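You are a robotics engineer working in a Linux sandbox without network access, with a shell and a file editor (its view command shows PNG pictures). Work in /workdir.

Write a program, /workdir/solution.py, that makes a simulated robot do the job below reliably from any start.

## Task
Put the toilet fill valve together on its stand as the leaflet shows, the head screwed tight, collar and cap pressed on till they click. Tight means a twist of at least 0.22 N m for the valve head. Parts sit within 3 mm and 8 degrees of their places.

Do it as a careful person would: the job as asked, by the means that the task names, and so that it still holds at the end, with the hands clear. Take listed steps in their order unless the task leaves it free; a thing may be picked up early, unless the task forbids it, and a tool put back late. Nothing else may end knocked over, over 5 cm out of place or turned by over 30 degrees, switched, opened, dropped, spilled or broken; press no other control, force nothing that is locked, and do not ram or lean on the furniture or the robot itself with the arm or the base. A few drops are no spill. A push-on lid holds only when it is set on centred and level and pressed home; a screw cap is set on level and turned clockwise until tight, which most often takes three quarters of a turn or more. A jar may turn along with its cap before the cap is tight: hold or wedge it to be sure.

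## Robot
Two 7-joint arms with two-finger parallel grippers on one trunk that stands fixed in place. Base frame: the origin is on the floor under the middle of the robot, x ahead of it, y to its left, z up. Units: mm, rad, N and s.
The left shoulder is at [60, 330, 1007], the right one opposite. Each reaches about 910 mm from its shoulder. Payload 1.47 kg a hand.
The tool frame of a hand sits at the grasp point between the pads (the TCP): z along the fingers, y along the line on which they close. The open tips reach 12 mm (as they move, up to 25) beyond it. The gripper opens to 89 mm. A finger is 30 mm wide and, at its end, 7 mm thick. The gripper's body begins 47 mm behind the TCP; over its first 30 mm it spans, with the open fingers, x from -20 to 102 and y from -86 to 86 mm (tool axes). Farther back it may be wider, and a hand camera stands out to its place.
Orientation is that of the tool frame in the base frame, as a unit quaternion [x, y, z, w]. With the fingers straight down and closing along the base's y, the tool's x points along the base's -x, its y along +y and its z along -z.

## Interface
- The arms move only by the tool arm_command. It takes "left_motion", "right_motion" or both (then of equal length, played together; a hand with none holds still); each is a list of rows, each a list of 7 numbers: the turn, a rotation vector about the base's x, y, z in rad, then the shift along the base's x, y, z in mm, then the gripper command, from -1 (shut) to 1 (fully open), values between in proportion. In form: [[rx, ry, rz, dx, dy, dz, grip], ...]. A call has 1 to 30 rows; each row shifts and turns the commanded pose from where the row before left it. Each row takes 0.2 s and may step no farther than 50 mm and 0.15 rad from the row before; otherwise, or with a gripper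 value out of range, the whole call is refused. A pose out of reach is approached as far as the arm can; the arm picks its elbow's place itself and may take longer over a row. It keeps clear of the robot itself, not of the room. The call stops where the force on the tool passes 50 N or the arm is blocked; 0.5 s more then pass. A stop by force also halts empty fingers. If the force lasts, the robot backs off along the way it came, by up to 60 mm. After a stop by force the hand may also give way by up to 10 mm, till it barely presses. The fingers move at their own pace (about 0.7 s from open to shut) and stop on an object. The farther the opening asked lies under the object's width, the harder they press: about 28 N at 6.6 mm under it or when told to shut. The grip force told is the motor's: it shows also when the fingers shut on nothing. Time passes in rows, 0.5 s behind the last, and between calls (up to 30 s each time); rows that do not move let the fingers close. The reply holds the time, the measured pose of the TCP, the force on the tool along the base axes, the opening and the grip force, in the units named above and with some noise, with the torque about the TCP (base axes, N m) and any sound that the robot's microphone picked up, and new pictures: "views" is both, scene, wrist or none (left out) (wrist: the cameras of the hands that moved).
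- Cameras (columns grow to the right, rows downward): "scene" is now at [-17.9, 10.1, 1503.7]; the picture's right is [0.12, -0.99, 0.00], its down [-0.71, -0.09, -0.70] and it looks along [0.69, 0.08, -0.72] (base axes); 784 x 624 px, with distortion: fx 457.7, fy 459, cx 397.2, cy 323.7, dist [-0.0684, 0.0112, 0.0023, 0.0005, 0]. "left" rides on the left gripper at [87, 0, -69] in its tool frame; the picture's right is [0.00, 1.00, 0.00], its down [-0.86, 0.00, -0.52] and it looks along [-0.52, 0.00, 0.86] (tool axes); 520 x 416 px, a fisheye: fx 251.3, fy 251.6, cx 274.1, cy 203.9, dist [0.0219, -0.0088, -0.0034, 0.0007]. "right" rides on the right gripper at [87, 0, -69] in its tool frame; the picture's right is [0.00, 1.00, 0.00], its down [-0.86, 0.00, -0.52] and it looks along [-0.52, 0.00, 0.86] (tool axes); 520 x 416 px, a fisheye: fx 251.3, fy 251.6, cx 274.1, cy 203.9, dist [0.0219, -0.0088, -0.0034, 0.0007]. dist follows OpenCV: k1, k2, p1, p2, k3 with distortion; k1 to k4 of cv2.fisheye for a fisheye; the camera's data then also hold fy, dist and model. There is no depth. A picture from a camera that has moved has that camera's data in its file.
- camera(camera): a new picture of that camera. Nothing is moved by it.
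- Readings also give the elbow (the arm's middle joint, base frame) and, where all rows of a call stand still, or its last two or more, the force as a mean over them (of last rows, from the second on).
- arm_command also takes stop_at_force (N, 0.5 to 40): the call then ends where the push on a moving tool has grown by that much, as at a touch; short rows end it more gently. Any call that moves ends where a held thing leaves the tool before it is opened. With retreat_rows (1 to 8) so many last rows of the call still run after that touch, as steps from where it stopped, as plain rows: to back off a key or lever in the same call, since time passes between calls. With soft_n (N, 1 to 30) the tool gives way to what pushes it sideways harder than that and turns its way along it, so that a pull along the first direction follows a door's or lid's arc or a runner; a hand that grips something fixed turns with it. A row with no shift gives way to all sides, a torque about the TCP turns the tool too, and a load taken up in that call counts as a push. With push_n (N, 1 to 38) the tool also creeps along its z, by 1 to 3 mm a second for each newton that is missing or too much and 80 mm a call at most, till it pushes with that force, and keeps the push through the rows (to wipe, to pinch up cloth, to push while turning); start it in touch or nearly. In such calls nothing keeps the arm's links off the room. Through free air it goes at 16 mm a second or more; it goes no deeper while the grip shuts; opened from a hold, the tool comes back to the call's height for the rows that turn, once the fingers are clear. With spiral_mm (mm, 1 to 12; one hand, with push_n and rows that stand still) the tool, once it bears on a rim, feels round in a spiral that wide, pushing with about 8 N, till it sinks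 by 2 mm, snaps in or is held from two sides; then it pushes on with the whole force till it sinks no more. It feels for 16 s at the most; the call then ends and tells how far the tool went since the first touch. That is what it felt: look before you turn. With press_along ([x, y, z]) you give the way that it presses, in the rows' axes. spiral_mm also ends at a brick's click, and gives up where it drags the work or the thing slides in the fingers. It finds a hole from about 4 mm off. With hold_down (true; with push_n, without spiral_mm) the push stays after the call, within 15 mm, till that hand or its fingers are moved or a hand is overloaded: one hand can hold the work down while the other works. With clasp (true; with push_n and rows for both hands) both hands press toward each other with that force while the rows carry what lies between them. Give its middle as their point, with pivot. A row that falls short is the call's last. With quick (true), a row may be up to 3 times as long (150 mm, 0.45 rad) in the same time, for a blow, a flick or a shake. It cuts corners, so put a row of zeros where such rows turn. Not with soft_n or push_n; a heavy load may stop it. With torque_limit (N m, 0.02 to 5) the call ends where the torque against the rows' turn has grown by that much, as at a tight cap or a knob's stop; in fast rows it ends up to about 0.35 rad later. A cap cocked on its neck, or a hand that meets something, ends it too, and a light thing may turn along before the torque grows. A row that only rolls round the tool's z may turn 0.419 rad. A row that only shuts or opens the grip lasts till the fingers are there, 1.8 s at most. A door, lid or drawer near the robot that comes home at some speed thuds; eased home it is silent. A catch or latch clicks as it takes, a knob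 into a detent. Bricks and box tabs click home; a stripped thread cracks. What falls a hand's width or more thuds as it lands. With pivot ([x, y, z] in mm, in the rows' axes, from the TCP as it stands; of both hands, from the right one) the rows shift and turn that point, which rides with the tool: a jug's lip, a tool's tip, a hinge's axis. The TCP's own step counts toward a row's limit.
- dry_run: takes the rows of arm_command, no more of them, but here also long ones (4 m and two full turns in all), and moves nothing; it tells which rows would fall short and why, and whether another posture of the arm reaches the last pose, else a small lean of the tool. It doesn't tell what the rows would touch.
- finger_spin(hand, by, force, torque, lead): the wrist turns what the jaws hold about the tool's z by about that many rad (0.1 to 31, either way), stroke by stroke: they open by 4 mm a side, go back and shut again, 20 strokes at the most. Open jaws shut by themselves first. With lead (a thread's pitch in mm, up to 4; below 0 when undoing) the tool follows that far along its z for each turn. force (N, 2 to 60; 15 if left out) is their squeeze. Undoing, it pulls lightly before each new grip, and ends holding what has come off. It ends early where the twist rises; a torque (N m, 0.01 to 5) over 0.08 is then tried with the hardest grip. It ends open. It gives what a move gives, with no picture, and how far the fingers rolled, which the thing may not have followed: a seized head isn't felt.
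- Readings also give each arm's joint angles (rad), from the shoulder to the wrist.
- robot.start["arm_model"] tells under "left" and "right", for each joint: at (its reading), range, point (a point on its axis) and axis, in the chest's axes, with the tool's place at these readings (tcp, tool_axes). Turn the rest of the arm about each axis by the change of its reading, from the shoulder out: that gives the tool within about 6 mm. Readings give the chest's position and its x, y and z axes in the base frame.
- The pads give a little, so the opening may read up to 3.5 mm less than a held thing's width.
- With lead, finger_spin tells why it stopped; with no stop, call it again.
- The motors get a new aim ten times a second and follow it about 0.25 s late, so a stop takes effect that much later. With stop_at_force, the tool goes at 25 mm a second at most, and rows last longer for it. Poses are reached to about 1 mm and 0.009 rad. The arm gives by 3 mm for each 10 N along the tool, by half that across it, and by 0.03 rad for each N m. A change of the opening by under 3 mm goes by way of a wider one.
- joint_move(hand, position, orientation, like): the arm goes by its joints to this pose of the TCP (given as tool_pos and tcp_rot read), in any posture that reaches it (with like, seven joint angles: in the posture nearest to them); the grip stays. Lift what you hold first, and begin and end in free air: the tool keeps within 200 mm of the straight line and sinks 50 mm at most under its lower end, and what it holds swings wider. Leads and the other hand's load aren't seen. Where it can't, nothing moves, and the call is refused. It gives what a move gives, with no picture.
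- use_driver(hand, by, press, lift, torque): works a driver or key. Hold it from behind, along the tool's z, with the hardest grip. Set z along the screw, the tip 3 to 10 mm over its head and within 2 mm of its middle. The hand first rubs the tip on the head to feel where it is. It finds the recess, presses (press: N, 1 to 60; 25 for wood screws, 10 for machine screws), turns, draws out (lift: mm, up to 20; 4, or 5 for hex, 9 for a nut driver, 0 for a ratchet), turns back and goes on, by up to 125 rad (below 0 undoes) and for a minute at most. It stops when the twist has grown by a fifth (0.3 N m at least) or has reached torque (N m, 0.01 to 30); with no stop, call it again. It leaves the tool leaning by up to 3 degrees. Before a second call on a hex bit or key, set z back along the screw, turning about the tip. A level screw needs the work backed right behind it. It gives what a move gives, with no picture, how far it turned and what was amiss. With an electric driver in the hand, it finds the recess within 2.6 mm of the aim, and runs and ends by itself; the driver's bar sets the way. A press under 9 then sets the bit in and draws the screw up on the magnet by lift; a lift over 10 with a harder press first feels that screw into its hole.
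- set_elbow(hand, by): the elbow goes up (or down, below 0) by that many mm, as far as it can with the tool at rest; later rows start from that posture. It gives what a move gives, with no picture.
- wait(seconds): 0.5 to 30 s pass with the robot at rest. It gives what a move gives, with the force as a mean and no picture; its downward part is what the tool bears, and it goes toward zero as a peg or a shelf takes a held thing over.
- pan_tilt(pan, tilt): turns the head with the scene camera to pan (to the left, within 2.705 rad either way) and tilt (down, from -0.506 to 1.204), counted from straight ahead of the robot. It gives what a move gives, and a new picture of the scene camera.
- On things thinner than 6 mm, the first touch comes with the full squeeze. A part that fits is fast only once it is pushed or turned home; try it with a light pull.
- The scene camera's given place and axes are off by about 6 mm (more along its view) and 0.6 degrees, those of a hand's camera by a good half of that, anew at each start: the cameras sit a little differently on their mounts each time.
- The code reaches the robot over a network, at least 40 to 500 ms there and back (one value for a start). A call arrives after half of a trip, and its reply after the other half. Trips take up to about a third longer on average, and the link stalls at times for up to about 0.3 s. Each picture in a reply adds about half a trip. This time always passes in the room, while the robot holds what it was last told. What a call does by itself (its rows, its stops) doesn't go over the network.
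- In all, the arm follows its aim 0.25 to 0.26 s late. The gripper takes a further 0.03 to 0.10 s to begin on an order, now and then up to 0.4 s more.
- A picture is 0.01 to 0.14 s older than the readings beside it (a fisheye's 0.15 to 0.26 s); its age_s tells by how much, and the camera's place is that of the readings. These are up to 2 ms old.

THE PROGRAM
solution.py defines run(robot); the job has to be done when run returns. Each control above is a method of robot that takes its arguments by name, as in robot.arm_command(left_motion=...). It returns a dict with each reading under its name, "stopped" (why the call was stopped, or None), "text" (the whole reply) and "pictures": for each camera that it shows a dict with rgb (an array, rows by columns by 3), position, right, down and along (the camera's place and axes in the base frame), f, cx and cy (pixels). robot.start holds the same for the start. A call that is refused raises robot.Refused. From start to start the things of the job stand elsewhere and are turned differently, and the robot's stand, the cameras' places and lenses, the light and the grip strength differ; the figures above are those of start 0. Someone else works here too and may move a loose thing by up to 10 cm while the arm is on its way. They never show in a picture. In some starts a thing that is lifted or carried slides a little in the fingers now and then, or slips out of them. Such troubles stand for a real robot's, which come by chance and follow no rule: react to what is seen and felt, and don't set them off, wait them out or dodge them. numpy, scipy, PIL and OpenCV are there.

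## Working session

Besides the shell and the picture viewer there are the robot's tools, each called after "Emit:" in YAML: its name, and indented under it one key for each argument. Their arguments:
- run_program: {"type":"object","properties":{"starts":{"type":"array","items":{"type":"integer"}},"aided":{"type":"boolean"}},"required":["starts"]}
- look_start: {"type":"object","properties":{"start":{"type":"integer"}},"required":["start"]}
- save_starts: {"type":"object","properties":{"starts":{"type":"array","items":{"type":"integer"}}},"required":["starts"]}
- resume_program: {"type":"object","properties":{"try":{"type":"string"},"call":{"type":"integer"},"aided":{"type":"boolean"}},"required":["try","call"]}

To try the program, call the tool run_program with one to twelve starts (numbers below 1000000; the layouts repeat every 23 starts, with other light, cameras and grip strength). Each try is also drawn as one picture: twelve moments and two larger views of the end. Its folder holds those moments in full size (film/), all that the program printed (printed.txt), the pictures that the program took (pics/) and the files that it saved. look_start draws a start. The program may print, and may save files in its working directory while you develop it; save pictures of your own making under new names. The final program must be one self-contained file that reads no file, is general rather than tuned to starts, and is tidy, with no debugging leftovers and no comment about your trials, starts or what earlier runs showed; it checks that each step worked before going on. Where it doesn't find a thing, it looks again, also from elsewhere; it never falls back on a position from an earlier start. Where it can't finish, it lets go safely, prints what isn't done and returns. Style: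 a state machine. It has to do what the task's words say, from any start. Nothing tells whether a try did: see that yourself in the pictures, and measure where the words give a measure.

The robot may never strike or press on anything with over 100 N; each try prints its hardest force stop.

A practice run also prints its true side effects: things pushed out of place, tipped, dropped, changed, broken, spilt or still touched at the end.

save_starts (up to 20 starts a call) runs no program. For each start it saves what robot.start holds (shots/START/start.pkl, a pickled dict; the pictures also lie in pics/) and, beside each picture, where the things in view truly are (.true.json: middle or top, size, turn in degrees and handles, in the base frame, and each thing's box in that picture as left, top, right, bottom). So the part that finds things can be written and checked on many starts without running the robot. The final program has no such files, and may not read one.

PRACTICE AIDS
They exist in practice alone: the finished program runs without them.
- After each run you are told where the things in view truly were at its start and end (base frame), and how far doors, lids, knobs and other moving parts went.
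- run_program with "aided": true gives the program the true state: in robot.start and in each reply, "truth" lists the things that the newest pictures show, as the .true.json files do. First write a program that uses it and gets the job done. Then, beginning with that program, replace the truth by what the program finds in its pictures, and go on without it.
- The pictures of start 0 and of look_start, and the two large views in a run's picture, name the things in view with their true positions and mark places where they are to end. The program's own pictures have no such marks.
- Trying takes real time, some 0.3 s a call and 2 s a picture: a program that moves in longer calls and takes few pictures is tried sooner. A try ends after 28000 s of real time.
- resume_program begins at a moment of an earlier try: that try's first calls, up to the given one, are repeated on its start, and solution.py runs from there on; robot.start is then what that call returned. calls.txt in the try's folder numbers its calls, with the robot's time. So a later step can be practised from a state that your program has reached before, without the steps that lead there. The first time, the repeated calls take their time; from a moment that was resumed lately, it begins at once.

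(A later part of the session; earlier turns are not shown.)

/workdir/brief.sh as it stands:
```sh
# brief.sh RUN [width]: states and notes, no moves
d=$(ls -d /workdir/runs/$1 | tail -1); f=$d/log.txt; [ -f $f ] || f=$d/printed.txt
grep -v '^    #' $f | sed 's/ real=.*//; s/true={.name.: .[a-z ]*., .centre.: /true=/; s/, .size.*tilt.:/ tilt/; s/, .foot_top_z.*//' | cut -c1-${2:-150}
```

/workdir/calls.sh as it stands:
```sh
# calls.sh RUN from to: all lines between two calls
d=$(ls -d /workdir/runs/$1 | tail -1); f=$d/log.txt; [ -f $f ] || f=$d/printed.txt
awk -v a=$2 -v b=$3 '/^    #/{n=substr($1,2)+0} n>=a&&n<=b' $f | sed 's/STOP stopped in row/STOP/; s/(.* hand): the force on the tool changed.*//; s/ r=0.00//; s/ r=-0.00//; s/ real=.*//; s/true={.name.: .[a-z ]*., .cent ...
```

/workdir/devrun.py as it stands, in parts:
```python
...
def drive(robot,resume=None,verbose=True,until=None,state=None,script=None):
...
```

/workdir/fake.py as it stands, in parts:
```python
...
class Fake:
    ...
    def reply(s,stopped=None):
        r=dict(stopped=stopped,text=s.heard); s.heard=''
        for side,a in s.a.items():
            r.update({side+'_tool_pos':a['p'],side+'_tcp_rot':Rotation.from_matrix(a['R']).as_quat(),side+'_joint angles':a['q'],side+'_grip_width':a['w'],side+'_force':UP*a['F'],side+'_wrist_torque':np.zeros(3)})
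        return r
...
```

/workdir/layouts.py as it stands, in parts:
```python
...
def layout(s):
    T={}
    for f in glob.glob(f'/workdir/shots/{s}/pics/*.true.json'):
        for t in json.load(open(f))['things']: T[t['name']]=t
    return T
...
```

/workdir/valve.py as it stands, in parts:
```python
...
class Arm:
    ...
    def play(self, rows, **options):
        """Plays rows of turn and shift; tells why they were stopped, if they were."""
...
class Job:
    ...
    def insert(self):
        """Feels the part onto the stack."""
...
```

View /workdir/runs/028_start10/film.png

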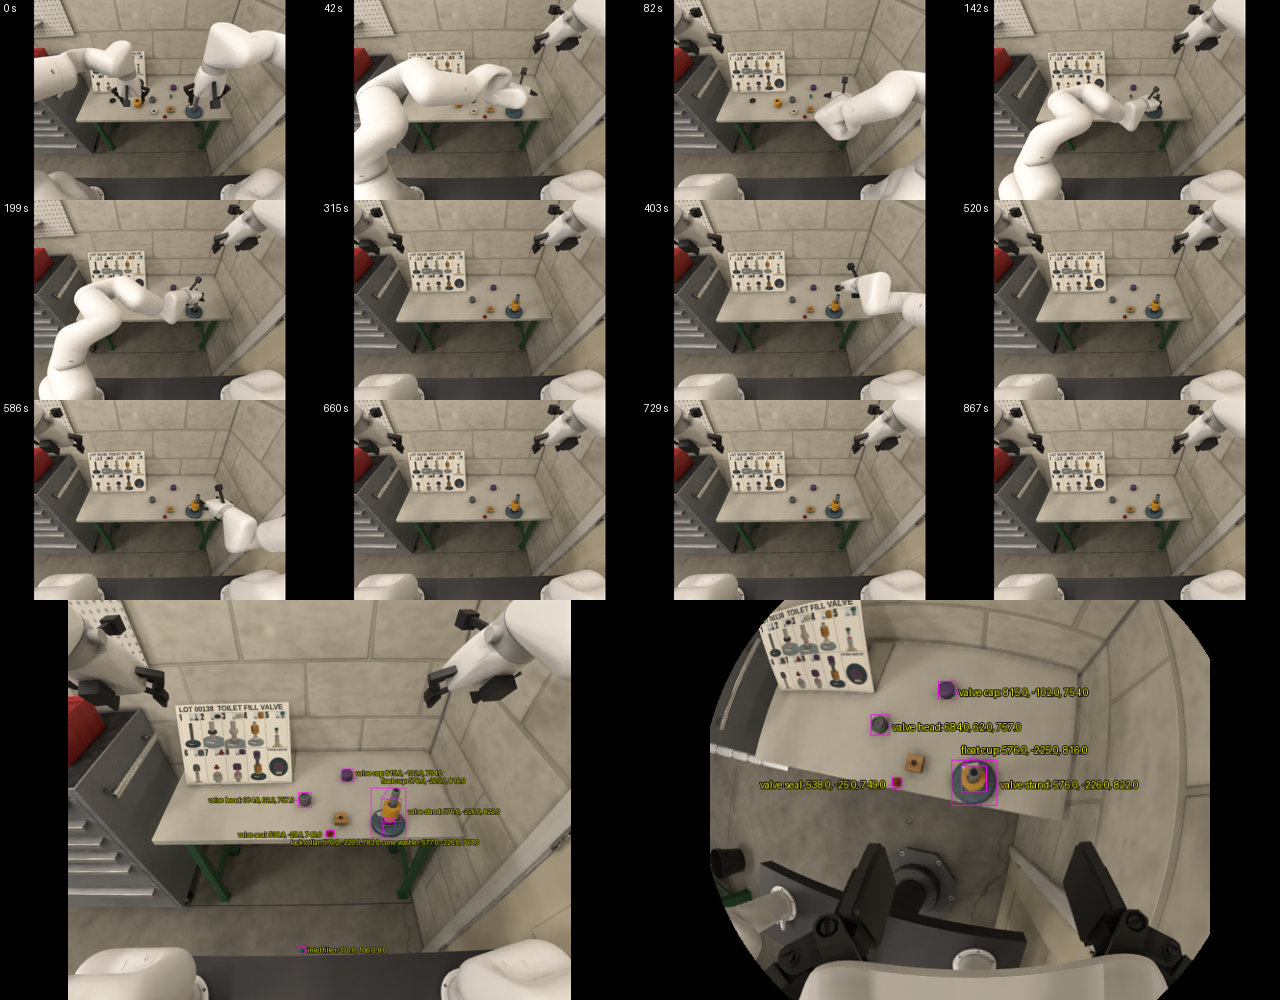

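```bash
cd /workdir; sh calls.sh 028_start10 153 174 230; echo ------; grep -n -B14 -A8 'Setback' runs/028_start12/log.txt | cut -c1-210
```

```text
 #154 275 l j d=[0 0 0] p=[703.8, -70.9, 939.1] F=[-0.8, -0.4, 0.2] Tz=0.04 w=68.5 [0.56, 0.693, -0.012, 1.765, -0.03, -0.419, 0.03]
 #155 276 l a d=[0. 0. 0.] p=[704.3, -69.8, 938.9] F=[-0.12, 0.07, -0.1] Tz=0.02 w=88.8 
 #156 277 l w d=[0 0 0] p=[704.3, -69.9, 938.9] F=[0.01, 0.09, -0.12] Tz=-0.02 w=88.8 
 observe stand:1.5/1 holder:2.0/2 filter*:2.0/1 head:2.0/2 seal:2.0/1 cap*:2.0/0
 plan inlet filter left tilt=1.1 az=-0.55->-0.82 cost=0.0+0.0 spot=None
== grasp [inlet filter] call 157 t=277
 #158 280 l a d=[-0.5 1.2 0. ] p=[703.4, -68.7, 939.1] F=[-1.0, 0.5, 0.0] Tz=0.03 w=88.8 
 #159 281 l a d=[0. 0. 0.] p=[703.4, -68.8, 939.2] F=[-0.2, -0.19, -0.2] Tz=0.0 w=35.0 
 #160 286 l a d=[ 0. 0. -115.8] p=[703.9, -69.5, 824.5] F=[-0.2, 0.3, -0.4] Tz=-0.01 w=35.0 5 
 #161 288 l w d=[0 0 0] p=[703.7, -69.3, 824.2] F=[-0.01, 0.28, -0.14] Tz=0.0 w=35.0 
 observe filter*:2.0/1
 #163 289 l a d=[0.2 0.1 0. ] p=[703.7, -69.3, 824.2] F=[-0.3, 0.1, 0.2] Tz=0.03 w=35.0 
 #164 292 l a d=[ 0. 0. -37.] p=[703.8, -68.6, 787.3] F=[-0.4, 0.0, 0.4] Tz=-0.02 w=35.0 4 
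 #165 293 l a d=[ 0.1 -0.1 -1.3] p=[703.5, -68.8, 786.4] F=[-0.2, 0.3, -0.3] Tz=-0.02 w=35.0 
 #166 294 l a d=[ 0.3 0.1 -0.7] p=[704.6, -68.6, 785.1] F=[-0.3, -0.5, -0.7] Tz=-0.01 w=35.0 
 #167 295 l a d=[0. 0. 0.] p=[703.6, -68.6, 785.2] F=[0.24, -0.24, 0.08] Tz=0.0 w=20.5 
 #168 296 l a d=[ 0. 0. 50.] p=[704.5, -68.2, 835.5] F=[-0.4, 0.9, 0.0] Tz=0.01 w=20.5 
== offer [inlet filter] call 168 t=296
 #169 299 l a d=[ 0. 0. 144.7] p=[704.5, -68.2, 980.5] F=[-0.3, 0.5, 0.2] Tz=-0.04 w=20.1 
 #170 300 l j d=[0 0 0] p=[659.7, -95.6, 982.4] F=[-2.8, -4.5, 0.9] Tz=0.33 w=0.0 heard: thud, thud STOP stopped (left hand): the held thing left the tool; the commanded pose [0.588, 0.545, 0.023, 1.874, -0.033, -0.384, 0.017]
Setback: the left arm was stopped: stopped (left hand): the held thing left the tool; the commanded pose is now the measured one.
== recover [inlet filter] call 170 t=300
 #171 301 l w d=[0 0 0] p=[664.4, -90.7, 981.3] F=[0.04, 0.02, 0.05] Tz=-0.01 w=0.0 
 #172 302 l a d=[0. 0. 0.] p=[664.4, -90.6, 981.4] F=[0.17, -0.05, 0.31] Tz=0.0 w=0.0 
 #173 304 l a d=[0. 0. 0.] p=[664.4, -90.7, 981.4] F=[0.07, 0.22, -0.01] Tz=0.01 w=34.1 
== review [inlet filter] call 173 t=304
 #174 305 l j d=[0 0 0] p=[498.3, -143.4, 970.7] F=[0.8, 0.3, 0.0] Tz=-0.02 w=34.1 [0.799, 0.335, 0.042, 2.257, 0.051, -0.55, -0.051]
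------
103-    #63 113 r a d=[ 0.  0. 50.] r=0.00 p=[810.0, -188.8, 814.5] F=[-0.4, -0.7, -0.4] Tz=0.01 w=42.8  
104-== offer [cone washer] call 63 t=113 real=107 cpu=28
105-    #64 116 r a d=[  0.   0. 133.] r=0.00 p=[810.7, -188.8, 947.4] F=[-0.2, 0.7, -0.4] Tz=-0.02 w=42.8  
106-    #65 118 r j d=[0 0 0] r=0.00 p=[563.3, -184.1, 949.5] F=[-0.1, 0.6, 0.1] Tz=0.01 w=42.8  [0.283, 0.11, -0.003, 2.698, -0.005, -0.764, 0.003]
107-    #66 119 r w d=[0 0 0] r=0.00 p=[563.8, -184.3, 949.3] F=[0.12, -0.07, -0.25] Tz=0.02 w=42.8  
108-   fit_held shift=[-0.71  0.17  0.78] lean=0.1 support=0.65 err=[-0.2  0.  -0.9] tilt=0
109-   locate shift=[0.43 0.21 0.  ] support=0.94 err=[ 0.7  0.7 -0.7] tilt=0
110-== insert [cone washer] call 67 t=119 real=113 cpu=29
111-    #68 121 r a d=[97.3 27.8  0. ] r=0.00 p=[661.1, -157.0, 950.3] F=[-0.3, -0.3, 0.1] Tz=-0.02 w=42.8  
112-    #69 122 r a d=[ -0.3   0.4 -17.8] r=0.00 p=[660.8, -156.6, 932.5] F=[-0.7, 0.1, -0.6] Tz=-0.02 w=42.8 5  
113-    #70 124 r a d=[ 0.  0. -9.] r=0.00 p=[660.6, -156.6, 923.4] F=[-0.8, 0.2, -0.2] Tz=0.0 w=42.8 4  
114-== lower [cone washer] call 70 t=124 real=117 cpu=29
115-    #71 128 r a d=[   0.     0.  -133.4] r=0.00 p=[661.2, -156.5, 851.0] F=[0.3, -0.3, 0.1] Tz=0.11 w=23.4 8 STOP stopped in row 17 (right hand): the force on the tool changed by as mu 
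116-    #72 129 r a d=[  0.    0.  -44.4] r=0.00 p=[661.2, -156.5, 851.0] F=[0.6, -1.6, -0.4] Tz=0.11 w=23.4 4 STOP stopped in row 3 (right hand): the force on the tool changed by as muc 
117:Setback: the cone washer is not in the fingers as it should be.
118-== recover [cone washer] call 72 t=129 real=121 cpu=29
119-    #73 130 r w d=[0 0 0] r=0.00 p=[661.2, -156.4, 851.0] F=[1.05, -1.36, 0.13] Tz=-0.18 w=23.4  
120-    #74 131 r a d=[0. 0. 0.] r=0.00 p=[661.2, -156.4, 851.0] F=[1.41, -2.48, 0.23] Tz=-0.14 w=23.4  
121-    #75 132 r a d=[0. 0. 0.] r=0.00 p=[661.1, -155.6, 850.7] F=[0.75, -0.55, -0.28] Tz=0.03 w=57.4  
122-    #76 136 r a d=[  0.    0.  127.8] r=0.00 p=[660.2, -156.5, 978.5] F=[-0.5, 0.0, 0.0] Tz=-0.01 w=57.4  
123-== review [cone washer] call 76 t=136 real=125 cpu=29
124-    #77 137 r j d=[0 0 0] r=0.00 p=[563.6, -183.8, 950.1] F=[0.7, -0.3, -0.1] Tz=-0.04 w=57.4  [0.274, 0.112, 0.012, 2.698, 0.007, -0.771, -0.003]
125-    #78 138 r a d=[0. 0. 0.] r=0.00 p=[563.8, -183.6, 950.3] F=[0.29, 0.08, -0.21] Tz=0.03 w=88.6  
```

```bash
cd /workdir; grep -n -B9 -A9 'Setback' runs/028_start6/log.txt | cut -c1-230; echo; echo -----;  grep -n -B9 -A25 'Setback' runs/028_start14/log.txt | cut -c1-200
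```

```text
105-   plan cone washer left tilt=0.85 az=-0.47->-0.39 cost=4.8+0.1 spot=[768.43  38.44 738.26]
106-== grasp [cone washer] call 60 t=117 real=112 cpu=31
107-    #61 122 l a d=[ 3.2 -1.9  0. ] r=-0.00 p=[828.0, -57.3, 938.2] F=[-0.3, 0.6, -0.2] Tz=-0.02 w=88.6  
108-    #62 123 l a d=[0. 0. 0.] r=0.00 p=[827.9, -57.0, 937.7] F=[-0.13, -0.02, 0.19] Tz=0.02 w=57.0  
109-    #63 129 l a d=[   0.     0.  -133.2] r=0.00 p=[828.3, -57.8, 806.8] F=[0.4, 1.3, -0.3] Tz=0.02 w=57.0 5  
110-    #64 130 l w d=[0 0 0] r=0.00 p=[828.1, -57.8, 806.7] F=[0.07, -0.32, 0.01] Tz=0.01 w=57.0  
111-   observe washer*:2.0/2
112-    #66 132 l a d=[0.3 0.4 0. ] r=0.00 p=[828.1, -57.8, 806.6] F=[0.4, 0.3, -0.3] Tz=0.03 w=57.0  
113-    #67 133 l a d=[  0.   0. -37.] r=0.00 p=[828.1, -56.9, 795.6] F=[0.2, 0.1, -0.1] Tz=0.01 w=57.0 4 STOP stopped in row 5 (left hand): the force on the tool changed by as much 
114:Setback: a finger met something beside the cone washer.
115-== recover [cone washer] call 67 t=133 real=120 cpu=31
116-    #68 135 l w d=[0 0 0] r=0.00 p=[828.5, -57.1, 796.7] F=[0.04, -0.22, 0.25] Tz=0.02 w=57.0  
117-    #69 139 l a d=[  0.    0.  181.6] r=0.00 p=[829.3, -56.9, 978.6] F=[0.4, 0.6, 0.5] Tz=0.01 w=57.0  
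118-== choose [cone washer] call 69 t=139 real=122 cpu=31
119-   plan cone washer left tilt=0.85 az=-0.47->-0.39 cost=4.2+0.1 spot=[768.43  38.44 738.26]
120-== approach [cone washer] call 69 t=139 real=124 cpu=33
121-    #70 142 l j d=[0 0 0] r=0.00 p=[828.6, -57.1, 948.1] F=[-0.5, 0.6, 0.0] Tz=0.01 w=57.0  [0.459, 1.037, 0.012, 0.918, -0.028, 0.342, 0.019]
122-    #71 143 l a d=[  0.   0. -10.] r=0.00 p=[828.3, -58.2, 937.8] F=[-0.3, 0.3, -0.6] Tz=0.0 w=57.0 6  
123-    #72 144 l a d=[0. 0. 0.] r=0.00 p=[828.3, -58.3, 938.0] F=[-0.08, -0.05, 0.1] Tz=-0.03 w=88.9  
--
126-   plan cone washer left tilt=0.85 az=-0.47->-0.39 cost=4.6+0.1 spot=[768.43  38.58 738.26]
127-== grasp [cone washer] call 74 t=146 real=131 cpu=37
128-    #75 150 l a d=[-0.2 -0.4  0. ] r=-0.00 p=[828.3, -58.4, 938.0] F=[1.0, -0.6, -1.1] Tz=-0.03 w=88.9  
129-    #76 151 l a d=[0. 0. 0.] r=0.00 p=[828.3, -58.4, 938.0] F=[-0.26, -0.02, 0.08] Tz=-0.03 w=56.8  
130-    #77 157 l a d=[   0.     0.  -133.2] r=0.00 p=[828.5, -57.9, 806.6] F=[-0.9, -0.6, 0.3] Tz=0.0 w=56.8 5  
131-    #78 159 l w d=[0 0 0] r=0.00 p=[828.5, -57.8, 806.6] F=[0.11, 0.0, -0.19] Tz=-0.02 w=56.8  
132-   observe washer*:2.0/2
133-    #80 160 l a d=[0.2 0.2 0. ] r=0.00 p=[828.5, -57.9, 806.6] F=[-0.3, 0.4, 0.3] Tz=-0.01 w=56.8  
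134-    #81 163 l a d=[  0.   0. -37.] r=0.00 p=[828.9, -57.2, 774.2] F=[-0.5, 0.7, 0.5] Tz=0.0 w=56.8 4 STOP stopped in row 10 (left hand): the force on the tool changed by as muc 
135:Setback: a finger met something beside the cone washer.
136-== recover [cone washer] call 81 t=163 real=139 cpu=37
137-    #82 164 l w d=[0 0 0] r=0.00 p=[828.9, -57.6, 775.0] F=[0.18, 0.2, 0.14] Tz=-0.02 w=56.8  
138-    #83 169 l a d=[  0.    0.  203.3] r=0.00 p=[828.9, -56.9, 979.9] F=[0.7, -0.2, 0.2] Tz=-0.01 w=56.8  
139-== choose [cone washer] call 83 t=169 real=141 cpu=37
140-   plan cone washer left tilt=0.85 az=-0.47->-0.39 cost=4.3+0.1 spot=[768.43  38.58 738.26]
141-== approach [cone washer] call 83 t=169 real=144 cpu=39
142-    #84 172 l j d=[0 0 0] r=0.00 p=[828.7, -57.9, 948.2] F=[0.5, 0.7, 0.0] Tz=0.02 w=56.8  [0.459, 1.038, 0.016, 0.913, -0.035, 0.344, 0.023]
143-    #85 173 l a d=[  0.   0. -10.] r=0.00 p=[828.5, -57.5, 937.9] F=[-0.2, -1.0, 0.1] Tz=-0.02 w=56.8 6  
144-    #86 174 l a d=[0. 0. 0.] r=0.00 p=[828.4, -57.2, 939.0] F=[-0.22, -0.07, 0.06] Tz=-0.02 w=88.9  
--
153-   observe washer*:2.0/2
154-    #94 190 l a d=[0.3 0.3 0. ] r=0.00 p=[828.5, -57.7, 806.8] F=[0.0, 0.3, 0.4] Tz=0.02 w=56.9  
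155-    #95 192 l a d=[  0.   0. -37.] r=0.00 p=[829.0, -57.8, 770.1] F=[-0.9, -0.2, 1.5] Tz=0.08 w=56.9 4  
156-    #96 193 l a d=[-0.3  0.2 -2.1] r=0.00 p=[828.7, -57.2, 767.7] F=[1.1, -1.5, 0.6] Tz=0.06 w=56.9  
157-    #97 195 l a d=[0. 0. 0.] r=0.00 p=[828.0, -56.9, 767.0] F=[-0.25, -0.16, 0.84] Tz=-0.01 w=43.7  
158-    #98 197 l a d=[ 0.  0. 50.] r=0.00 p=[828.0, -57.1, 817.8] F=[-0.4, 0.3, -0.4] Tz=-0.04 w=43.7  
159-== set_down [cone washer] call 98 t=197 real=162 cpu=43
160-    #99 200 l a d=[  0.    0.  162.3] r=0.00 p=[828.3, -57.5, 979.6] F=[1.1, 0.2, 0.1] Tz=0.03 w=42.8 heard: thud  
161-    #100 201 l j d=[0 0 0] r=0.00 p=[827.0, -45.6, 984.2] F=[0.3, 1.1, 0.4] Tz=-0.07 w=0.0 STOP stopped (left hand): the held thing left the tool; the commanded pose  [0.443, 0.958, 0.023, 0.96, -0.038, 0.37, 0.019]
162:Setback: the left arm was stopped: stopped (left hand): the held thing left the tool; the commanded pose is now the measured one.
163-== recover [cone washer] call 100 t=201 real=166 cpu=43
164-    #101 202 l w d=[0 0 0] r=0.00 p=[825.5, -49.2, 980.7] F=[-0.07, -0.2, 0.15] Tz=0.02 w=0.0  
165-    #102 203 l a d=[0. 0. 0.] r=0.00 p=[825.5, -49.2, 980.7] F=[-0.08, 0.08, 0.2] Tz=0.0 w=0.0  
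166-    #103 204 l a d=[0. 0. 0.] r=0.00 p=[825.5, -49.2, 980.8] F=[0.25, 0.24, 0.15] Tz=-0.05 w=57.0  
167-== review [cone washer] call 103 t=204 real=167 cpu=43
168-    #104 207 l j d=[0 0 0] r=0.00 p=[605.3, -18.7, 948.7] F=[-1.0, -0.4, -0.7] Tz=0.0 w=57.0  [0.588, 0.396, -0.024, 2.248, -0.016, -0.602, 0.019]
169-    #105 208 l a d=[0. 0. 0.] r=0.00 p=[605.4, -18.0, 949.1] F=[0.18, 0.23, 0.17] Tz=-0.01 w=88.6  
170-    #106 210 l w d=[0 0 0] r=0.00 p=[605.4, -18.0, 949.0] F=[-0.11, 0.02, 0.09] Tz=0.03 w=88.6  
171-   observe stand*:2.0/0

-----
543-== offer [valve cap] call 410 t=784 real=586 cpu=58
544-    #411 787 r a d=[  0.   0. 188.] r=0.00 p=[257.6, -593.9, 1007.0] F=[-1.0, 0.6, -0.6] Tz=0.03 w=47.2  
545-    #412 790 r j d=[0 0 0] r=0.00 p=[474.2, -420.2, 1007.5] F=[-0.8, -0.9, -0.5] Tz=0.0 w=47.2  [-0.202, -0.173, -0.01, 2.11, -0.003, 1.21, 0.0]
546-    #413 792 r a d=[  0.   0. -33.] r=0.00 p=[475.4, -419.5, 974.9] F=[0.2, -0.3, -1.4] Tz=-0.02 w=47.2 6  
547-    #414 794 r w d=[0 0 0] r=0.00 p=[475.5, -419.5, 974.8] F=[0.04, -0.14, -0.23] Tz=0.02 w=47.2  
548-   fit_held shift=[ 0.61  0.31 -0.18] lean=0.7 support=0.42 err=[-1.   0.6 -2.2] tilt=1
549-   locate shift=[-3.17 -2.59  0.  ] support=0.68 err=[ 0.4  0.8 -1.9] tilt=0
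550-    #416 796 r w d=[0 0 0] r=0.00 p=[475.5, -419.5, 974.9] F=[0.01, 0.08, -0.12] Tz=0.0 w=47.2  
551-   fit_held shift=[ 0.71  0.27 -0.16] lean=0.7 support=0.36 err=[-0.9  0.6 -2.1] tilt=1
552:Setback: the valve cap has moved in the fingers.
553-== recover [valve cap] call 417 t=796 real=597 cpu=58
554-    #418 798 r w d=[0 0 0] r=0.00 p=[475.5, -419.5, 974.8] F=[-0.3, 0.16, 0.13] Tz=0.04 w=47.2  
555-    #419 799 r a d=[ 0.  0. 20.] r=0.00 p=[475.4, -418.5, 994.7] F=[0.2, -0.4, -0.7] Tz=-0.01 w=47.2  
556-== put_aside [valve cap] call 419 t=799 real=598 cpu=58
557-== set_down [valve cap] call 419 t=799 real=599 cpu=58
558-    #420 801 r j d=[0 0 0] r=0.00 p=[277.1, -600.5, 977.9] F=[-0.1, 0.0, -0.3] Tz=-0.03 w=47.2  [-0.89, -0.422, -0.005, 2.419, 0.0, 1.148, 0.002]
559-    #421 807 r a d=[   0.    0. -119.] r=0.00 p=[278.0, -599.5, 858.2] F=[-1.0, 0.0, 0.0] Tz=0.0 w=47.2 6  
560-    #422 808 r w d=[0 0 0] r=0.00 p=[277.9, -599.6, 858.4] F=[-0.06, 0.18, -0.19] Tz=0.02 w=47.2  
561-   observe stand:1.5/1 holder*:2.0/5
562-    #424 813 r a d=[  0.   0. -75.] r=0.00 p=[277.5, -600.1, 782.5] F=[-0.1, 0.8, 0.3] Tz=-0.02 w=47.2 4  
563-    #425 815 r a d=[  0.   0. -23.] r=0.00 p=[277.4, -601.2, 768.8] F=[0.3, 0.0, -0.5] Tz=-0.02 w=47.2 4 STOP stopped in row 9 (right hand): the force on the tool changed by as muc 
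564-    #426 816 r a d=[0. 0. 0.] r=0.00 p=[277.5, -601.4, 768.8] F=[0.12, 0.07, 0.03] Tz=0.03 w=47.2  
565-    #427 818 r a d=[0. 0. 0.] r=0.00 p=[277.6, -601.2, 768.8] F=[-0.01, 0.27, 0.03] Tz=-0.01 w=61.3  
566-    #428 820 r a d=[ 0.  0. 60.] r=0.00 p=[277.8, -599.6, 826.9] F=[0.0, -0.1, -0.1] Tz=-0.01 w=61.3  
567-== choose [valve cap] call 428 t=820 real=615 cpu=59
568-   plan valve cap right tilt=0.6 az=-0.90->-0.22 cost=1.3+0.5 spot=None
569-== approach [valve cap] call 428 t=820 real=615 cpu=59
570-    #429 822 r j d=[0 0 0] r=0.00 p=[277.9, -601.2, 937.5] F=[0.8, 0.4, -1.1] Tz=0.01 w=61.3  [-0.881, -0.785, -0.021, 3.028, -0.045, 0.3, 0.037]
571-    #430 823 r a d=[0. 0. 0.] r=0.00 p=[278.2, -601.3, 937.7] F=[-0.3, 0.14, 0.01] Tz=-0.02 w=89.0  
572-    #431 825 r w d=[0 0 0] r=0.00 p=[278.2, -601.3, 937.7] F=[-0.15, -0.16, 0.03] Tz=0.04 w=89.0  
573-   observe stand*:2.0/4 holder*:2.0/3 cap*:2.0/1
574-   plan valve cap right tilt=0.6 az=-0.89->-0.21 cost=1.3+0.5 spot=None
575-== grasp [valve cap] call 432 t=825 real=620 cpu=61
576-    #433 828 r a d=[1.7 0.6 0. ] r=0.00 p=[279.7, -601.0, 937.9] F=[0.1, 0.6, 0.5] Tz=-0.03 w=89.0  
577-    #434 829 r a d=[0. 0. 0.] r=0.00 p=[279.6, -601.0, 937.8] F=[-0.13, -0.13, -0.18] Tz=0.02 w=62.1  
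```

```bash
cd /workdir; sh brief.sh 028_start6 200 | sed -n '/Setback: the left/,$p' | head -50; grep -h 'truth\] moved' runs/028_*/log.txt; grep -h 'fit_held' runs/028_*/log.txt | cut -c1-120; cat runs/028_start10/calls.txt | sed -n '165,173p' | cut -c1-200
```

```text
Setback: the left arm was stopped: stopped (left hand): the held thing left the tool; the commanded pose is now the measured one.
== recover [cone washer] call 100 t=201
== review [cone washer] call 103 t=204
   observe stand*:2.0/0
== inspect [cone washer] call 107 t=210
   height_on_stand cone washer None stand err=[-0.4  0.1 -1.2] tilt=0 true=[836.0, -61.0, 747.0] tilt 0
   observe stand*:2.0/0 holder*:2.0/5 washer*:0.6/1 collar:1.7/4 cup:2.0/4 filter:2.0/5 head*:2.0/4 seal*:2.0/2 cap*:2.0/2
== choose [cone washer] call 109 t=211
   plan cone washer left tilt=1.1 az=-0.47->-0.57 cost=10.2+0.0 spot=None
== approach [cone washer] call 109 t=211
   observe stand:2.0/0 holder:2.0/5 washer*:1.4/1 collar:1.7/4 cup:2.0/4 filter:2.0/5 head:2.0/4 seal:2.0/2 cap*:2.0/4
   plan cone washer left tilt=1.1 az=-0.47->-0.57 cost=11.3+0.0 spot=None
== grasp [cone washer] call 114 t=219
   observe washer*:2.0/1
== offer [cone washer] call 123 t=239
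   fit_held shift=[ 0.36 -0.15  0.91] lean=0.1 support=0.56 err=[-0.4  0.4 -0.9] tilt=0
   locate shift=[0.25 0.01 0.  ] support=0.95 err=[-0.1  0.1 -1.2] tilt=0
== insert [cone washer] call 127 t=245
== lower [cone washer] call 131 t=252
== release [cone washer] call 133 t=260
== inspect [cone washer] call 137 t=268
      [truth] moved cone washer [615.0, -25.0, 932.0] -> [700.0, -78.0, 767.0] tilt 0
   height_on_stand cone washer 20.853761286756857 stand err=[ 0.   0.1 -1.2] tilt=0 true=[700.0, -78.0, 767.0] tilt 0
== next_part [cone washer] call 139 t=269
== choose [lock collar] call 139 t=269
   plan lock collar left tilt=1.1 az=-0.15->-0.57 cost=0.0+0.0 spot=None
== approach [lock collar] call 139 t=269
   observe stand*:2.0/2 holder*:2.0/4 collar*:2.0/1 cup*:2.0/0 filter:2.0/5 head:2.0/4 seal*:2.0/1 cap:2.0/4
   plan lock collar left tilt=1.1 az=-0.15->-0.57 cost=0.0+0.0 spot=None
== grasp [lock collar] call 143 t=274
   observe collar*:2.0/0
== offer [lock collar] call 153 t=294
   fit_held shift=[-1.23  0.7   0.47] lean=0.2 support=0.72 err=[-0.3  0.4 -0.9] tilt=1
   locate shift=[-1.13  2.26  0.  ] support=0.91 err=[-0.3  0.2 -1.2] tilt=0
   fit_held shift=[-1.26  0.7   0.51] lean=0.2 support=0.71 err=[-1.3  0.4 -0.9] tilt=1
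   locate shift=[ 0.01 -0.02  0.  ] support=0.91 err=[-0.3  0.1 -1.2] tilt=0
== insert [lock collar] call 159 t=301
== lower [lock collar] call 165 t=309
== press [lock collar] call 167 t=317
== release [lock collar] call 167 t=317
== inspect [lock collar] call 171 t=325
      [truth] moved lock collar [616.0, -26.0, 932.0] -> [699.0, -78.0, 783.0] tilt 0
   height_on_stand lock collar 36.0 stand err=[-0.1  0.2 -1.2] tilt=0 true=[699.0, -78.0, 783.0] tilt 0
== next_part [lock collar] call 173 t=326
== choose [float cup] call 173 t=326
   plan float cup left tilt=1.1 az=-0.22->-0.57 cost=0.0+0.0 spot=None
== approach [float cup] call 173 t=326
   observe stand*:2.0/2 holder*:2.0/1 cup*:2.0/1 filter:2.0/5 head:2.0/4 seal*:2.0/2 cap:2.0/4
   plan float cup left tilt=1.1 az=-0.22->-0.57 cost=0.0+0.0 spot=None
== grasp [float cup] call 177 t=330
      [truth] moved cone washer [508.0, -153.0, 932.0] -> [577.0, -226.0, 767.0] tilt 0
      [truth] moved lock collar [508.0, -155.0, 932.0] -> [576.0, -226.0, 783.0] tilt 0
      [truth] moved inlet filter [715.0, -75.0, 755.0] -> [370.0, 106.0, 9.0] tilt 79
      [truth] moved cone washer [574.0, -181.0, 932.0] -> [671.0, -154.0, 767.0] tilt 0
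      [truth] moved lock collar [574.0, -181.0, 933.0] -> [670.0, -154.0, 783.0] tilt 0
      [truth] moved cone washer [479.0, -426.0, 932.0] -> [561.0, -445.0, 767.0] tilt 0
      [truth] moved lock collar [476.0, -428.0, 933.0] -> [561.0, -445.0, 783.0] tilt 0
      [truth] moved cone washer [615.0, -25.0, 932.0] -> [700.0, -78.0, 767.0] tilt 0
      [truth] moved lock collar [616.0, -26.0, 932.0] -> [699.0, -78.0, 783.0] tilt 0
   fit_held shift=[-0.31 -0.63  0.47] lean=0.3 support=0.71 err=[-0.3 -0.7  0.4] tilt=0
   fit_held shift=[-0.31 -1.23  0.56] lean=0.3 support=0.84 err=[-0.3 -0.5  0.4] tilt=0
   fit_held shift=[-0.33 -1.19  0.53] lean=0.2 support=0.84 err=[-0.4 -0.4  0.3] tilt=0
   fit_held shift=[-0.14 -0.72  0.69] lean=0.4 support=0.96 err=[-0.  -0.1  0.3] tilt=0
   fit_held shift=[-0.03 -0.82  0.66] lean=0.5 support=0.96 err=[-0.  -0.2  0.2] tilt=0
   fit_held shift=[-0.71  0.17  0.78] lean=0.1 support=0.65 err=[-0.2  0.  -0.9] tilt=0
   fit_held shift=[-0.13  0.51  0.3 ] lean=0.1 support=0.78 err=[ 0.6  0.8 -0.8] tilt=0
   fit_held shift=[0.35 0.   0.77] lean=0.4 support=0.96 err=[ 0.5 -0.1 -0.6] tilt=0
   fit_held shift=[0.69 0.46 0.01] lean=0.1 support=0.76 err=[ 0.9  0.5 -1.2] tilt=0
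   fit_held shift=[ 0.67  0.57 -0.  ] lean=0.1 support=0.74 err=[ 0.9  0.6 -1.3] tilt=0
   fit_held shift=[-0.13  0.28  0.45] lean=0.3 support=0.68 err=[ 0.6  0.  -1.1] tilt=0
   fit_held shift=[-0.18  0.11  0.07] lean=0.1 support=1.00 err=[ 0.3 -0.2 -1.5] tilt=0
   fit_held shift=[1.21 1.09 0.79] lean=0.3 support=0.82 err=[-0.2  1.2 -1. ] tilt=0
   fit_held shift=[0.14 0.5  0.99] lean=0.3 support=0.45 err=[-0.2  1.  -1.9] tilt=0
   fit_held shift=[0.52 0.26 0.56] lean=0.2 support=0.65 err=[ 0.7 -0.1 -1.7] tilt=0
   fit_held shift=[0.54 0.26 0.52] lean=0.2 support=0.59 err=[ 0.7 -0.1 -1.7] tilt=0
   fit_held shift=[-0.04  0.86  1.94] lean=0.6 support=0.94 err=[ 0.1  1.2 -0.4] tilt=0
   fit_held shift=[ 0.38  0.57 -0.01] lean=0.1 support=0.74 err=[ 0.5  0.4 -2.4] tilt=1
   fit_held shift=[0.73 0.25 0.97] lean=0.3 support=0.65 err=[-0.2  0.5 -0.9] tilt=0
   fit_held shift=[0.72 0.26 0.95] lean=0.3 support=0.64 err=[-0.2  0.5 -0.9] tilt=0
   fit_held shift=[0.75 0.16 0.05] lean=0.3 support=0.93 err=[ 1.1  0.3 -3. ] tilt=0
   fit_held shift=[0.78 0.16 0.04] lean=0.3 support=0.93 err=[ 1.1  0.3 -3. ] tilt=0
   fit_held shift=[ 0.61  0.31 -0.18] lean=0.7 support=0.42 err=[-1.   0.6 -2.2] tilt=1
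   fit_held shift=[ 0.71  0.27 -0.16] lean=0.7 support=0.36 err=[-0.9  0.6 -2.1] tilt=1
   fit_held shift=[0.9  0.37 0.34] lean=0.4 support=0.62 err=[ 0.4  0.2 -1.8] tilt=0
   fit_held shift=[0.91 0.38 0.35] lean=0.4 support=0.60 err=[ 0.4  0.2 -1.8] tilt=0
   fit_held shift=[ 0.36 -0.15  0.91] lean=0.1 support=0.56 err=[-0.4  0.4 -0.9] tilt=0
   fit_held shift=[-1.23  0.7   0.47] lean=0.2 support=0.72 err=[-0.3  0.4 -0.9] tilt=1
   fit_held shift=[-1.26  0.7   0.51] lean=0.2 support=0.71 err=[-1.3  0.4 -0.9] tilt=1
   fit_held shift=[ 0.   -0.02  0.93] lean=0.1 support=0.90 err=[-0.8  0.3 -0.9] tilt=0
   fit_held shift=[ 0.01 -0.01  1.04] lean=0.1 support=0.91 err=[-0.8  0.3 -0.9] tilt=0
   fit_held shift=[ 0.5  -0.6   0.04] lean=0.2 support=0.85 err=[ 0.2  0.7 -1.5] tilt=0
   fit_held shift=[0.35 0.13 0.13] lean=0.4 support=0.68 err=[-0.3  0.4 -1.4] tilt=0
   fit_held shift=[0.4  0.12 0.16] lean=0.4 support=0.67 err=[-0.3  0.4 -1.3] tilt=0
   fit_held shift=[ 0.58 -0.37 -0.07] lean=0.1 support=0.87 err=[ 0.8 -0.8 -2.1] tilt=0
   fit_held shift=[0.38 0.3  0.31] lean=0.1 support=0.72 err=[-0.4 -0.1 -1.3] tilt=0
165 292.7 s arm_command
166 293.5 s arm_command
167 294.6 s arm_command
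168 296.3 s arm_command
169 299.1 s arm_command
170 300.2 s joint_move
171 301.4 s wait
172 302.3 s arm_command
173 303.6 s arm_command
```

```bash
cd /workdir; cat dev.py layouts.py; ls runs/028_start10 runs/028_start10/pics | head -30; cat shots/0/pics/000_scene.true.json | head -c 2500; python - <<'E'
import layouts,numpy as np
for l in range(23):
    T=layouts.layout(l)
    print(l,' '.join(f"{n.split()[-1]}={t['centre'][0]:.0f},{t['centre'][1]:.0f}" for n,t in T.items()))
E
```

```text
import sys,pickle,json; sys.path.insert(0,'/workdir')
from valve import *
import layouts
np.set_printoptions(precision=2,suppress=True,linewidth=200)
class FakeArm:
    """tool pose from a hand camera's given place"""
    def __init__(s,pic,width=88.6):
        A=np.array([pic['right'],pic['down'],pic['along']])
        T=np.array([[0,1,0],[-0.8554,0,-0.5179],[-0.5179,0,0.8554]])
        s.rot=A.T@T; s.place=np.array(pic['position'])-s.rot@[87,0,-69]; s.width=width
def draw(view,bodies,others=(),size=380,margin=1.25,gamma=0.7):
    P=[]
    for b in bodies:
        pts,n,k=b.outline(view,[o for o in (*bodies,*others) if o is not b]); P.append(view.project(b.world(pts)))
    P=np.concatenate(P)
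    if not len(P): P=view.project(bodies[0].foot[None])
    c=(P.min(0)+P.max(0))/2; r=max(np.ptp(P,axis=0).max()/2*margin,20); s=size/2/r
    M=np.array([[s,0,size/2-s*c[0]],[0,s,size/2-s*c[1]]])
    im=view.image.copy(); im[...,2]+=(1-view.free)*25
    im=cv2.warpAffine(im,M,(size,size),flags=cv2.INTER_CUBIC)
    im=np.clip((np.clip(im,0,255)/255.)**gamma*255,0,255).astype(np.uint8)
    for p in P@M[:,:2].T+M[:,2]: cv2.circle(im,(int(p[0]*8),int(p[1]*8)),8,(0,255,0),-1,cv2.LINE_AA,3)
    return im
def sheet(ims,out='m.png',cols=5):
    ims=list(ims)+[ims[0]*0]*(-len(ims)%cols)
    cv2.imwrite(out,np.vstack([np.hstack(ims[i:i+cols]) for i in range(0,len(ims),cols)])[:,:,::-1])
import json,glob,pickle,numpy as np
def layout(s):
    T={}
    for f in glob.glob(f'/workdir/shots/{s}/pics/*.true.json'):
        for t in json.load(open(f))['things']: T[t['name']]=t
    return T
names=['valve stand','cone washer','lock collar','float cup','inlet filter','valve head','valve seal','valve cap','filter holder','leaflet']
if __name__=='__main__':
    print(' '*3+''.join(f'{n[-8:]:>12}' for n in names))
    for s in range(23):
        T=layout(s)
        print(f'{s:2} '+''.join((f"{T[n]['centre'][0]:6.0f},{T[n]['centre'][1]:5.0f}" if n in T else ' '*11+'-') for n in names), T.get('leaflet',{}).get('yaw'))
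runs/028_start10:
calls.txt
film
film.png
log.pkl
log.txt
pics
printed.txt
solution.py

runs/028_start10/pics:
000_left.json
000_left.png
000_right.json
000_right.png
000_scene.json
000_scene.png
004_scene.json
004_scene.png
009_left.json
009_left.png
013_left.json
013_left.png
017_left.json
017_left.png
021_left.json
021_left.png
025_left.json
025_left.png
031_left.json
{"time_s": 0.0, "things": [{"name": "valve stand", "centre": [697.0, 56.0, 822.0], "size": [116.0, 116.0, 165.0], "yaw": -92.0, "tilt": 0, "foot_top_z": [740.0, 905.0], "box": [388, 273, 440, 352]}, {"name": "cone washer", "centre": [589.0, 47.0, 747.0], "size": [44.0, 44.0, 14.0], "yaw": -15.0, "tilt": 0, "foot_top_z": [740.0, 754.0], "box": [404, 360, 424, 379]}, {"name": "float cup", "centre": [624.0, 206.0, 765.0], "size": [55.0, 55.0, 50.0], "yaw": -72.0, "tilt": 0, "foot_top_z": [740.0, 790.0], "box": [329, 326, 356, 361]}, {"name": "inlet filter", "centre": [687.0, -225.0, 755.0], "size": [21.0, 21.0, 29.0], "yaw": 175.0, "tilt": 0, "foot_top_z": [740.0, 769.0], "box": [537, 336, 548, 349]}, {"name": "valve seal", "centre": [676.0, -101.0, 749.0], "size": [28.0, 28.0, 17.0], "yaw": -119.0, "tilt": 0, "foot_top_z": [740.0, 757.0], "box": [478, 339, 491, 351]}, {"name": "lock collar", "centre": [668.0, 313.0, 748.0], "size": [40.0, 40.0, 16.0], "yaw": -157.0, "tilt": 0, "foot_top_z": [740.0, 756.0], "box": [291, 321, 306, 338]}, {"name": "valve head", "centre": [703.0, -171.0, 757.0], "size": [47.0, 47.0, 34.0], "yaw": -6.0, "tilt": 0, "foot_top_z": [740.0, 774.0], "box": [507, 329, 528, 347]}, {"name": "valve cap", "centre": [830.0, -9.0, 754.0], "size": [48.0, 48.0, 28.0], "yaw": 2.0, "tilt": 0, "foot_top_z": [740.0, 768.0], "box": [436, 282, 456, 302]}, {"name": "filter holder", "centre": [595.0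, -65.0, 748.0], "size": [44.0, 44.0, 17.0], "yaw": -90.0, "tilt": 0, "foot_top_z": [740.0, 757.0], "box": [456, 359, 479, 383]}]}0 stand=697,56 washer=589,47 cup=624,206 filter=687,-225 seal=676,-101 collar=668,313 head=703,-171 cap=830,-9 holder=595,-65
1 stand=724,-128 washer=600,75 cup=709,205 filter=596,12 seal=652,-313 collar=599,214 head=767,-282 cap=570,-273 holder=595,-165
2 stand=702,113 washer=706,323 cup=582,18 filter=559,99 seal=701,-86 collar=618,297 head=616,-201 cap=856,-80 holder=595,-65
3 stand=708,-30 washer=650,237 cup=656,120 filter=726,113 seal=574,-297 collar=601,-47 head=602,-204 cap=755,-189 holder=595,-115
4 stand=698,82 washer=524,44 cup=576,141 filter=655,196 seal=710,-128 collar=817,9 head=702,-199 cap=593,-252 holder=595,-65
5 stand=662,-14 washer=633,304 cup=658,145 filter=754,-69 seal=698,-122 collar=560,-14 head=697,-271 cap=637,-189 holder=595,-115
6 stand=699,-78 washer=834,-61 cup=685,187 filter=565,86 seal=588,-78 collar=570,252 head=552,-244 cap=737,-359 holder=595,-165
7 stand=704,74 washer=597,47 cup=638,212 filter=669,-170 seal=552,222 collar=549,117 head=719,-280 cap=876,-90 holder=595,-65
8 stand=699,62 washer=700,191 cup=736,-115 filter=627,164 seal=594,26 collar=698,272 head=638,-208 cap=840,-160 holder=595,-65
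9 stand=713,64 washer=603,94 cup=654,186 filter=546,-171 seal=719,-169 collar=573,234 head=730,-58 cap=632,-186 holder=595,-65
10 stand=576,-226 washer=691,359 cup=645,164 filter=715,-75 seal=538,-25 collar=579,47 head=684,62 cap=815,-102 holder=595,-65
11 stand=671,-56 washer=656,290 cup=679,80 filter=635,-194 seal=771,-107 collar=612,192 head=556,-7 cap=734,-349 holder=608,-213
12 stand=670,-154 washer=821,-185 cup=692,86 filter=689,-425 seal=566,-123 collar=712,-8 head=605,-5 cap=796,-387 holder=595,-265
13 stand=704,-84 washer=677,274 cup=688,164 filter=571,-103 seal=566,-16 collar=604,59 head=658,-247 cap=736,-237 holder=595,-165
14 stand=561,-445 washer=615,-344 cup=613,-167 filter=693,-304 seal=410,-661 collar=695,-216 head=370,-562 cap=258,-596 holder=410,-431
15 stand=654,73 washer=701,333 cup=657,204 filter=690,-30 seal=746,-49 collar=579,315 head=665,-131 cap=699,-236 holder=595,-65
16 stand=701,-31 washer=817,-87 cup=601,95 filter=561,-94 seal=685,107 collar=671,186 head=682,-185 cap=783,-329 holder=595,-165
17 stand=697,-15 washer=603,92 cup=730,127 filter=543,-1 seal=595,18 collar=607,203 head=665,-139 cap=815,-257 holder=595,-165
18 stand=706,126 washer=609,238 cup=734,-75 filter=660,-116 seal=663,7 collar=689,249 head=610,-207 cap=584,112 holder=595,-65
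19 stand=570,-443 washer=649,-324 cup=743,-241 filter=292,-554 seal=527,-303 collar=678,-146 head=436,-535 cap=443,-665 holder=410,-431
20 stand=682,-16 washer=617,143 cup=734,132 filter=584,-320 seal=560,74 collar=644,298 head=790,-266 cap=680,-191 holder=595,-165
21 stand=698,-89 washer=717,97 cup=678,262 filter=746,-213 seal=648,-324 collar=584,107 head=668,-226 cap=688,18 holder=595,-165
22 stand=699,53 washer=639,164 cup=822,-87 filter=731,-77 seal=610,-247 collar=730,158 head=582,-158 cap=702,-209 holder=595,-65
```

```bash
cd /workdir; cat > solution.py <<'E'
import sys; sys.path.insert(0,'/workdir')
import devrun
from valve import *
def script(job,spy):
    arm=job.arm
    for i in range(12):
        arm.play([np.r_[0,0,0,0,0,14.5 if i<10 else 0]],views='wrist')
        print('RESULT',spy.t,arm.place,arm.width,arm.reply['left_gripper_force'],arm.force,spy.fresh.get('inlet filter'),arm.reply['stopped'],arm.heard)
    for i in range(5):
        arm.play([np.zeros(6)],views='both')
        print('RESULT',spy.t,arm.place,arm.width,arm.reply['left_gripper_force'],arm.force,spy.fresh.get('inlet filter'),arm.reply['stopped'],arm.heard)
def run(robot): devrun.drive(robot,resume=('028_start10',168),script=script)
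E
```

```text
(no output)
```

Emit:
resume_program:
  try: "028_start10"
  call: 168
  aided: true

```text
start 10: the program ran to its end; ended at 314 s after 17 calls; force stops 0; side effects: fv filter on the floor; picture: runs/029_start10/film.png
truly, at the start (base frame, mm): valve stand middle [576.0, -226.0, 822.0], turned 113.0 degrees; cone washer middle [691.0, 359.0, 747.0], turned 47.0 degrees; float cup middle [645.0, 164.0, 765.0], turned 22.0 degrees; inlet filter middle [715.0, -75.0, 755.0], turned 166.0 degrees; valve seal middle [538.0, -25.0, 749.0], turned 12.0 degrees; lock collar middle [579.0, 47.0, 748.0], turned -151.0 degrees; valve head middle [684.0, 62.0, 757.0], turned -37.0 degrees; valve cap middle [815.0, -102.0, 754.0], turned -117.0 degrees; filter holder middle [595.0, -65.0, 748.0], turned -90.0 degrees
truly, at the end (base frame, mm): valve stand middle [576.0, -226.0, 822.0], turned 113.0 degrees; cone washer middle [577.0, -226.0, 767.0], turned -2.0 degrees; float cup middle [576.0, -225.0, 816.0], turned -9.0 degrees; valve seal middle [538.0, -25.0, 749.0], turned 12.0 degrees; lock collar middle [576.0, -226.0, 783.0], turned -170.0 degrees; valve cap middle [815.0, -102.0, 754.0], turned -117.0 degrees; filter holder middle [595.0, -65.0, 748.0], turned -90.0 degrees
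{}
```

```bash
cd /workdir; grep RESULT runs/029_start10/log.txt | sed "s/'name': 'inlet filter', //; s/'size.*'yaw'/yaw/; s/'foot_top.*}//" | cut -c1-220; ls runs/029_start10/pics | grep png
```

```text
RESULT 297.2 [703.6 -68.  849.8] 21.0 27.6 [-0.3  0.2  0. ] {'centre': [715.0, -75.0, 819.0], yaw: 166.0, 'tilt': 1,  None 
RESULT 298.1 [703.8 -68.9 863.4] 21.0 27.4 [0.5 0.4 0.3] {'centre': [715.0, -76.0, 833.0], yaw: 166.0, 'tilt': 1,  None 
RESULT 299.2 [703.6 -68.4 879.4] 21.0 27.5 [ 0.8 -0.3  0.6] {'centre': [715.0, -75.0, 849.0], yaw: 166.0, 'tilt': 1,  None 
RESULT 300.3 [703.2 -68.  894.1] 21.0 27.7 [ 0.9  0.1 -0.8] {'centre': [714.0, -75.0, 864.0], yaw: 166.0, 'tilt': 1,  None 
RESULT 301.3 [702.7 -68.8 907.1] 21.0 27.8 [-0.1  0.8  0.7] {'centre': [714.0, -76.0, 877.0], yaw: 166.0, 'tilt': 1,  None 
RESULT 302.4 [703.3 -68.4 922.6] 21.0 28.5 [-0.8  0.   0.1] {'centre': [714.0, -75.0, 892.0], yaw: 166.0, 'tilt': 1,  None 
RESULT 303.4 [704.4 -68.9 937.8] 21.0 28.0 [ 0.4 -0.3  0.4] {'centre': [715.0, -76.0, 908.0], yaw: 166.0, 'tilt': 1,  None 
RESULT 304.4 [704.3 -68.6 952. ] 4.2 2.9 [-0.4 -0.1  0.4] {'centre': [541.0, 16.0, 762.0], yaw: -139.0, 'tilt': 87,  None heard: thud
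RESULT 305.5 [704.6 -68.8 955.1] 0.0 22.7 [0.2 1.1 1.5] {'centre': [272.0, 158.0, 16.0], yaw: -136.0, 'tilt': 87,  stopped in row 1 (left hand): the held thing left the tool; the commanded pose is now the measured one he
RESULT 306.4 [702.8 -68.5 965.9] 0.0 23.0 [ 0.2 -1.  -0.4] {'centre': [273.0, 158.0, 9.0], yaw: -171.0, 'tilt': 79,  None heard: thudheard: thud, thud
RESULT 307.4 [702.9 -68.4 966.7] 0.0 22.7 [-0.39 -0.21 -0.05] {'centre': [273.0, 158.0, 9.0], yaw: -171.0, 'tilt': 79,  None heard: thudheard: thud, thud
RESULT 308.3 [702.9 -68.5 966.6] 0.0 22.7 [-0.09  0.01  0.32] {'centre': [273.0, 158.0, 9.0], yaw: -171.0, 'tilt': 79,  None heard: thudheard: thud, thud
RESULT 309.2 [702.9 -68.4 966.6] 0.0 22.9 [0.01 0.26 0.46] {'centre': [273.0, 158.0, 9.0], yaw: -171.0, 'tilt': 79,  None heard: thudheard: thud, thud
RESULT 310.3 [702.9 -68.4 966.6] 0.0 22.5 [ 0.11 -0.02  0.2 ] {'centre': [273.0, 158.0, 9.0], yaw: -171.0, 'tilt': 79,  None heard: thudheard: thud, thud
RESULT 311.3 [702.9 -68.4 966.6] 0.0 22.4 [ 0.38  0.03 -0.15] {'centre': [273.0, 158.0, 9.0], yaw: -171.0, 'tilt': 79,  None heard: thudheard: thud, thud
RESULT 312.4 [702.9 -68.4 966.6] 0.0 22.5 [ 0.11  0.17 -0.21] {'centre': [273.0, 158.0, 9.0], yaw: -171.0, 'tilt': 79,  None heard: thudheard: thud, thud
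RESULT 313.4 [702.9 -68.5 966.6] 0.0 22.7 [-0.02  0.09  0.16] {'centre': [273.0, 158.0, 9.0], yaw: -171.0, 'tilt': 79,  None heard: thudheard: thud, thud
204_left.png
205_left.png
206_left.png
207_left.png
208_left.png
209_left.png
210_left.png
211_left.png
212_left.png
213_left.png
214_left.png
215_left.png
216_left.png
216_scene.png
217_left.png
217_scene.png
218_left.png
218_scene.png
219_left.png
219_scene.png
220_left.png
220_scene.png
```

```bash
cd /workdir; python - <<'E'
import cv2,numpy as np
ims=[cv2.imread(f'runs/029_start10/pics/{n}_left.png') for n in (204,210,211,212)]
cv2.imwrite('m.png',np.vstack([np.hstack(ims[:2]),np.hstack(ims[2:])]))
E
cat runs/029_start10/pics/211_left.json | head -c 600
```

```text
{"position": [684.2, -56.7, 1060.4], "right": [-0.5307, -0.8476, -0.0014], "down": [-0.7178, 0.4502, -0.5311], "along": [0.4508, -0.2808, -0.8473], "f": 251.3, "cx": 274.1, "cy": 203.9, "fy": 251.6, "dist": [0.0219, -0.0088, -0.0034, 0.0007], "model": "fisheye", "age_s": 0.188}
```

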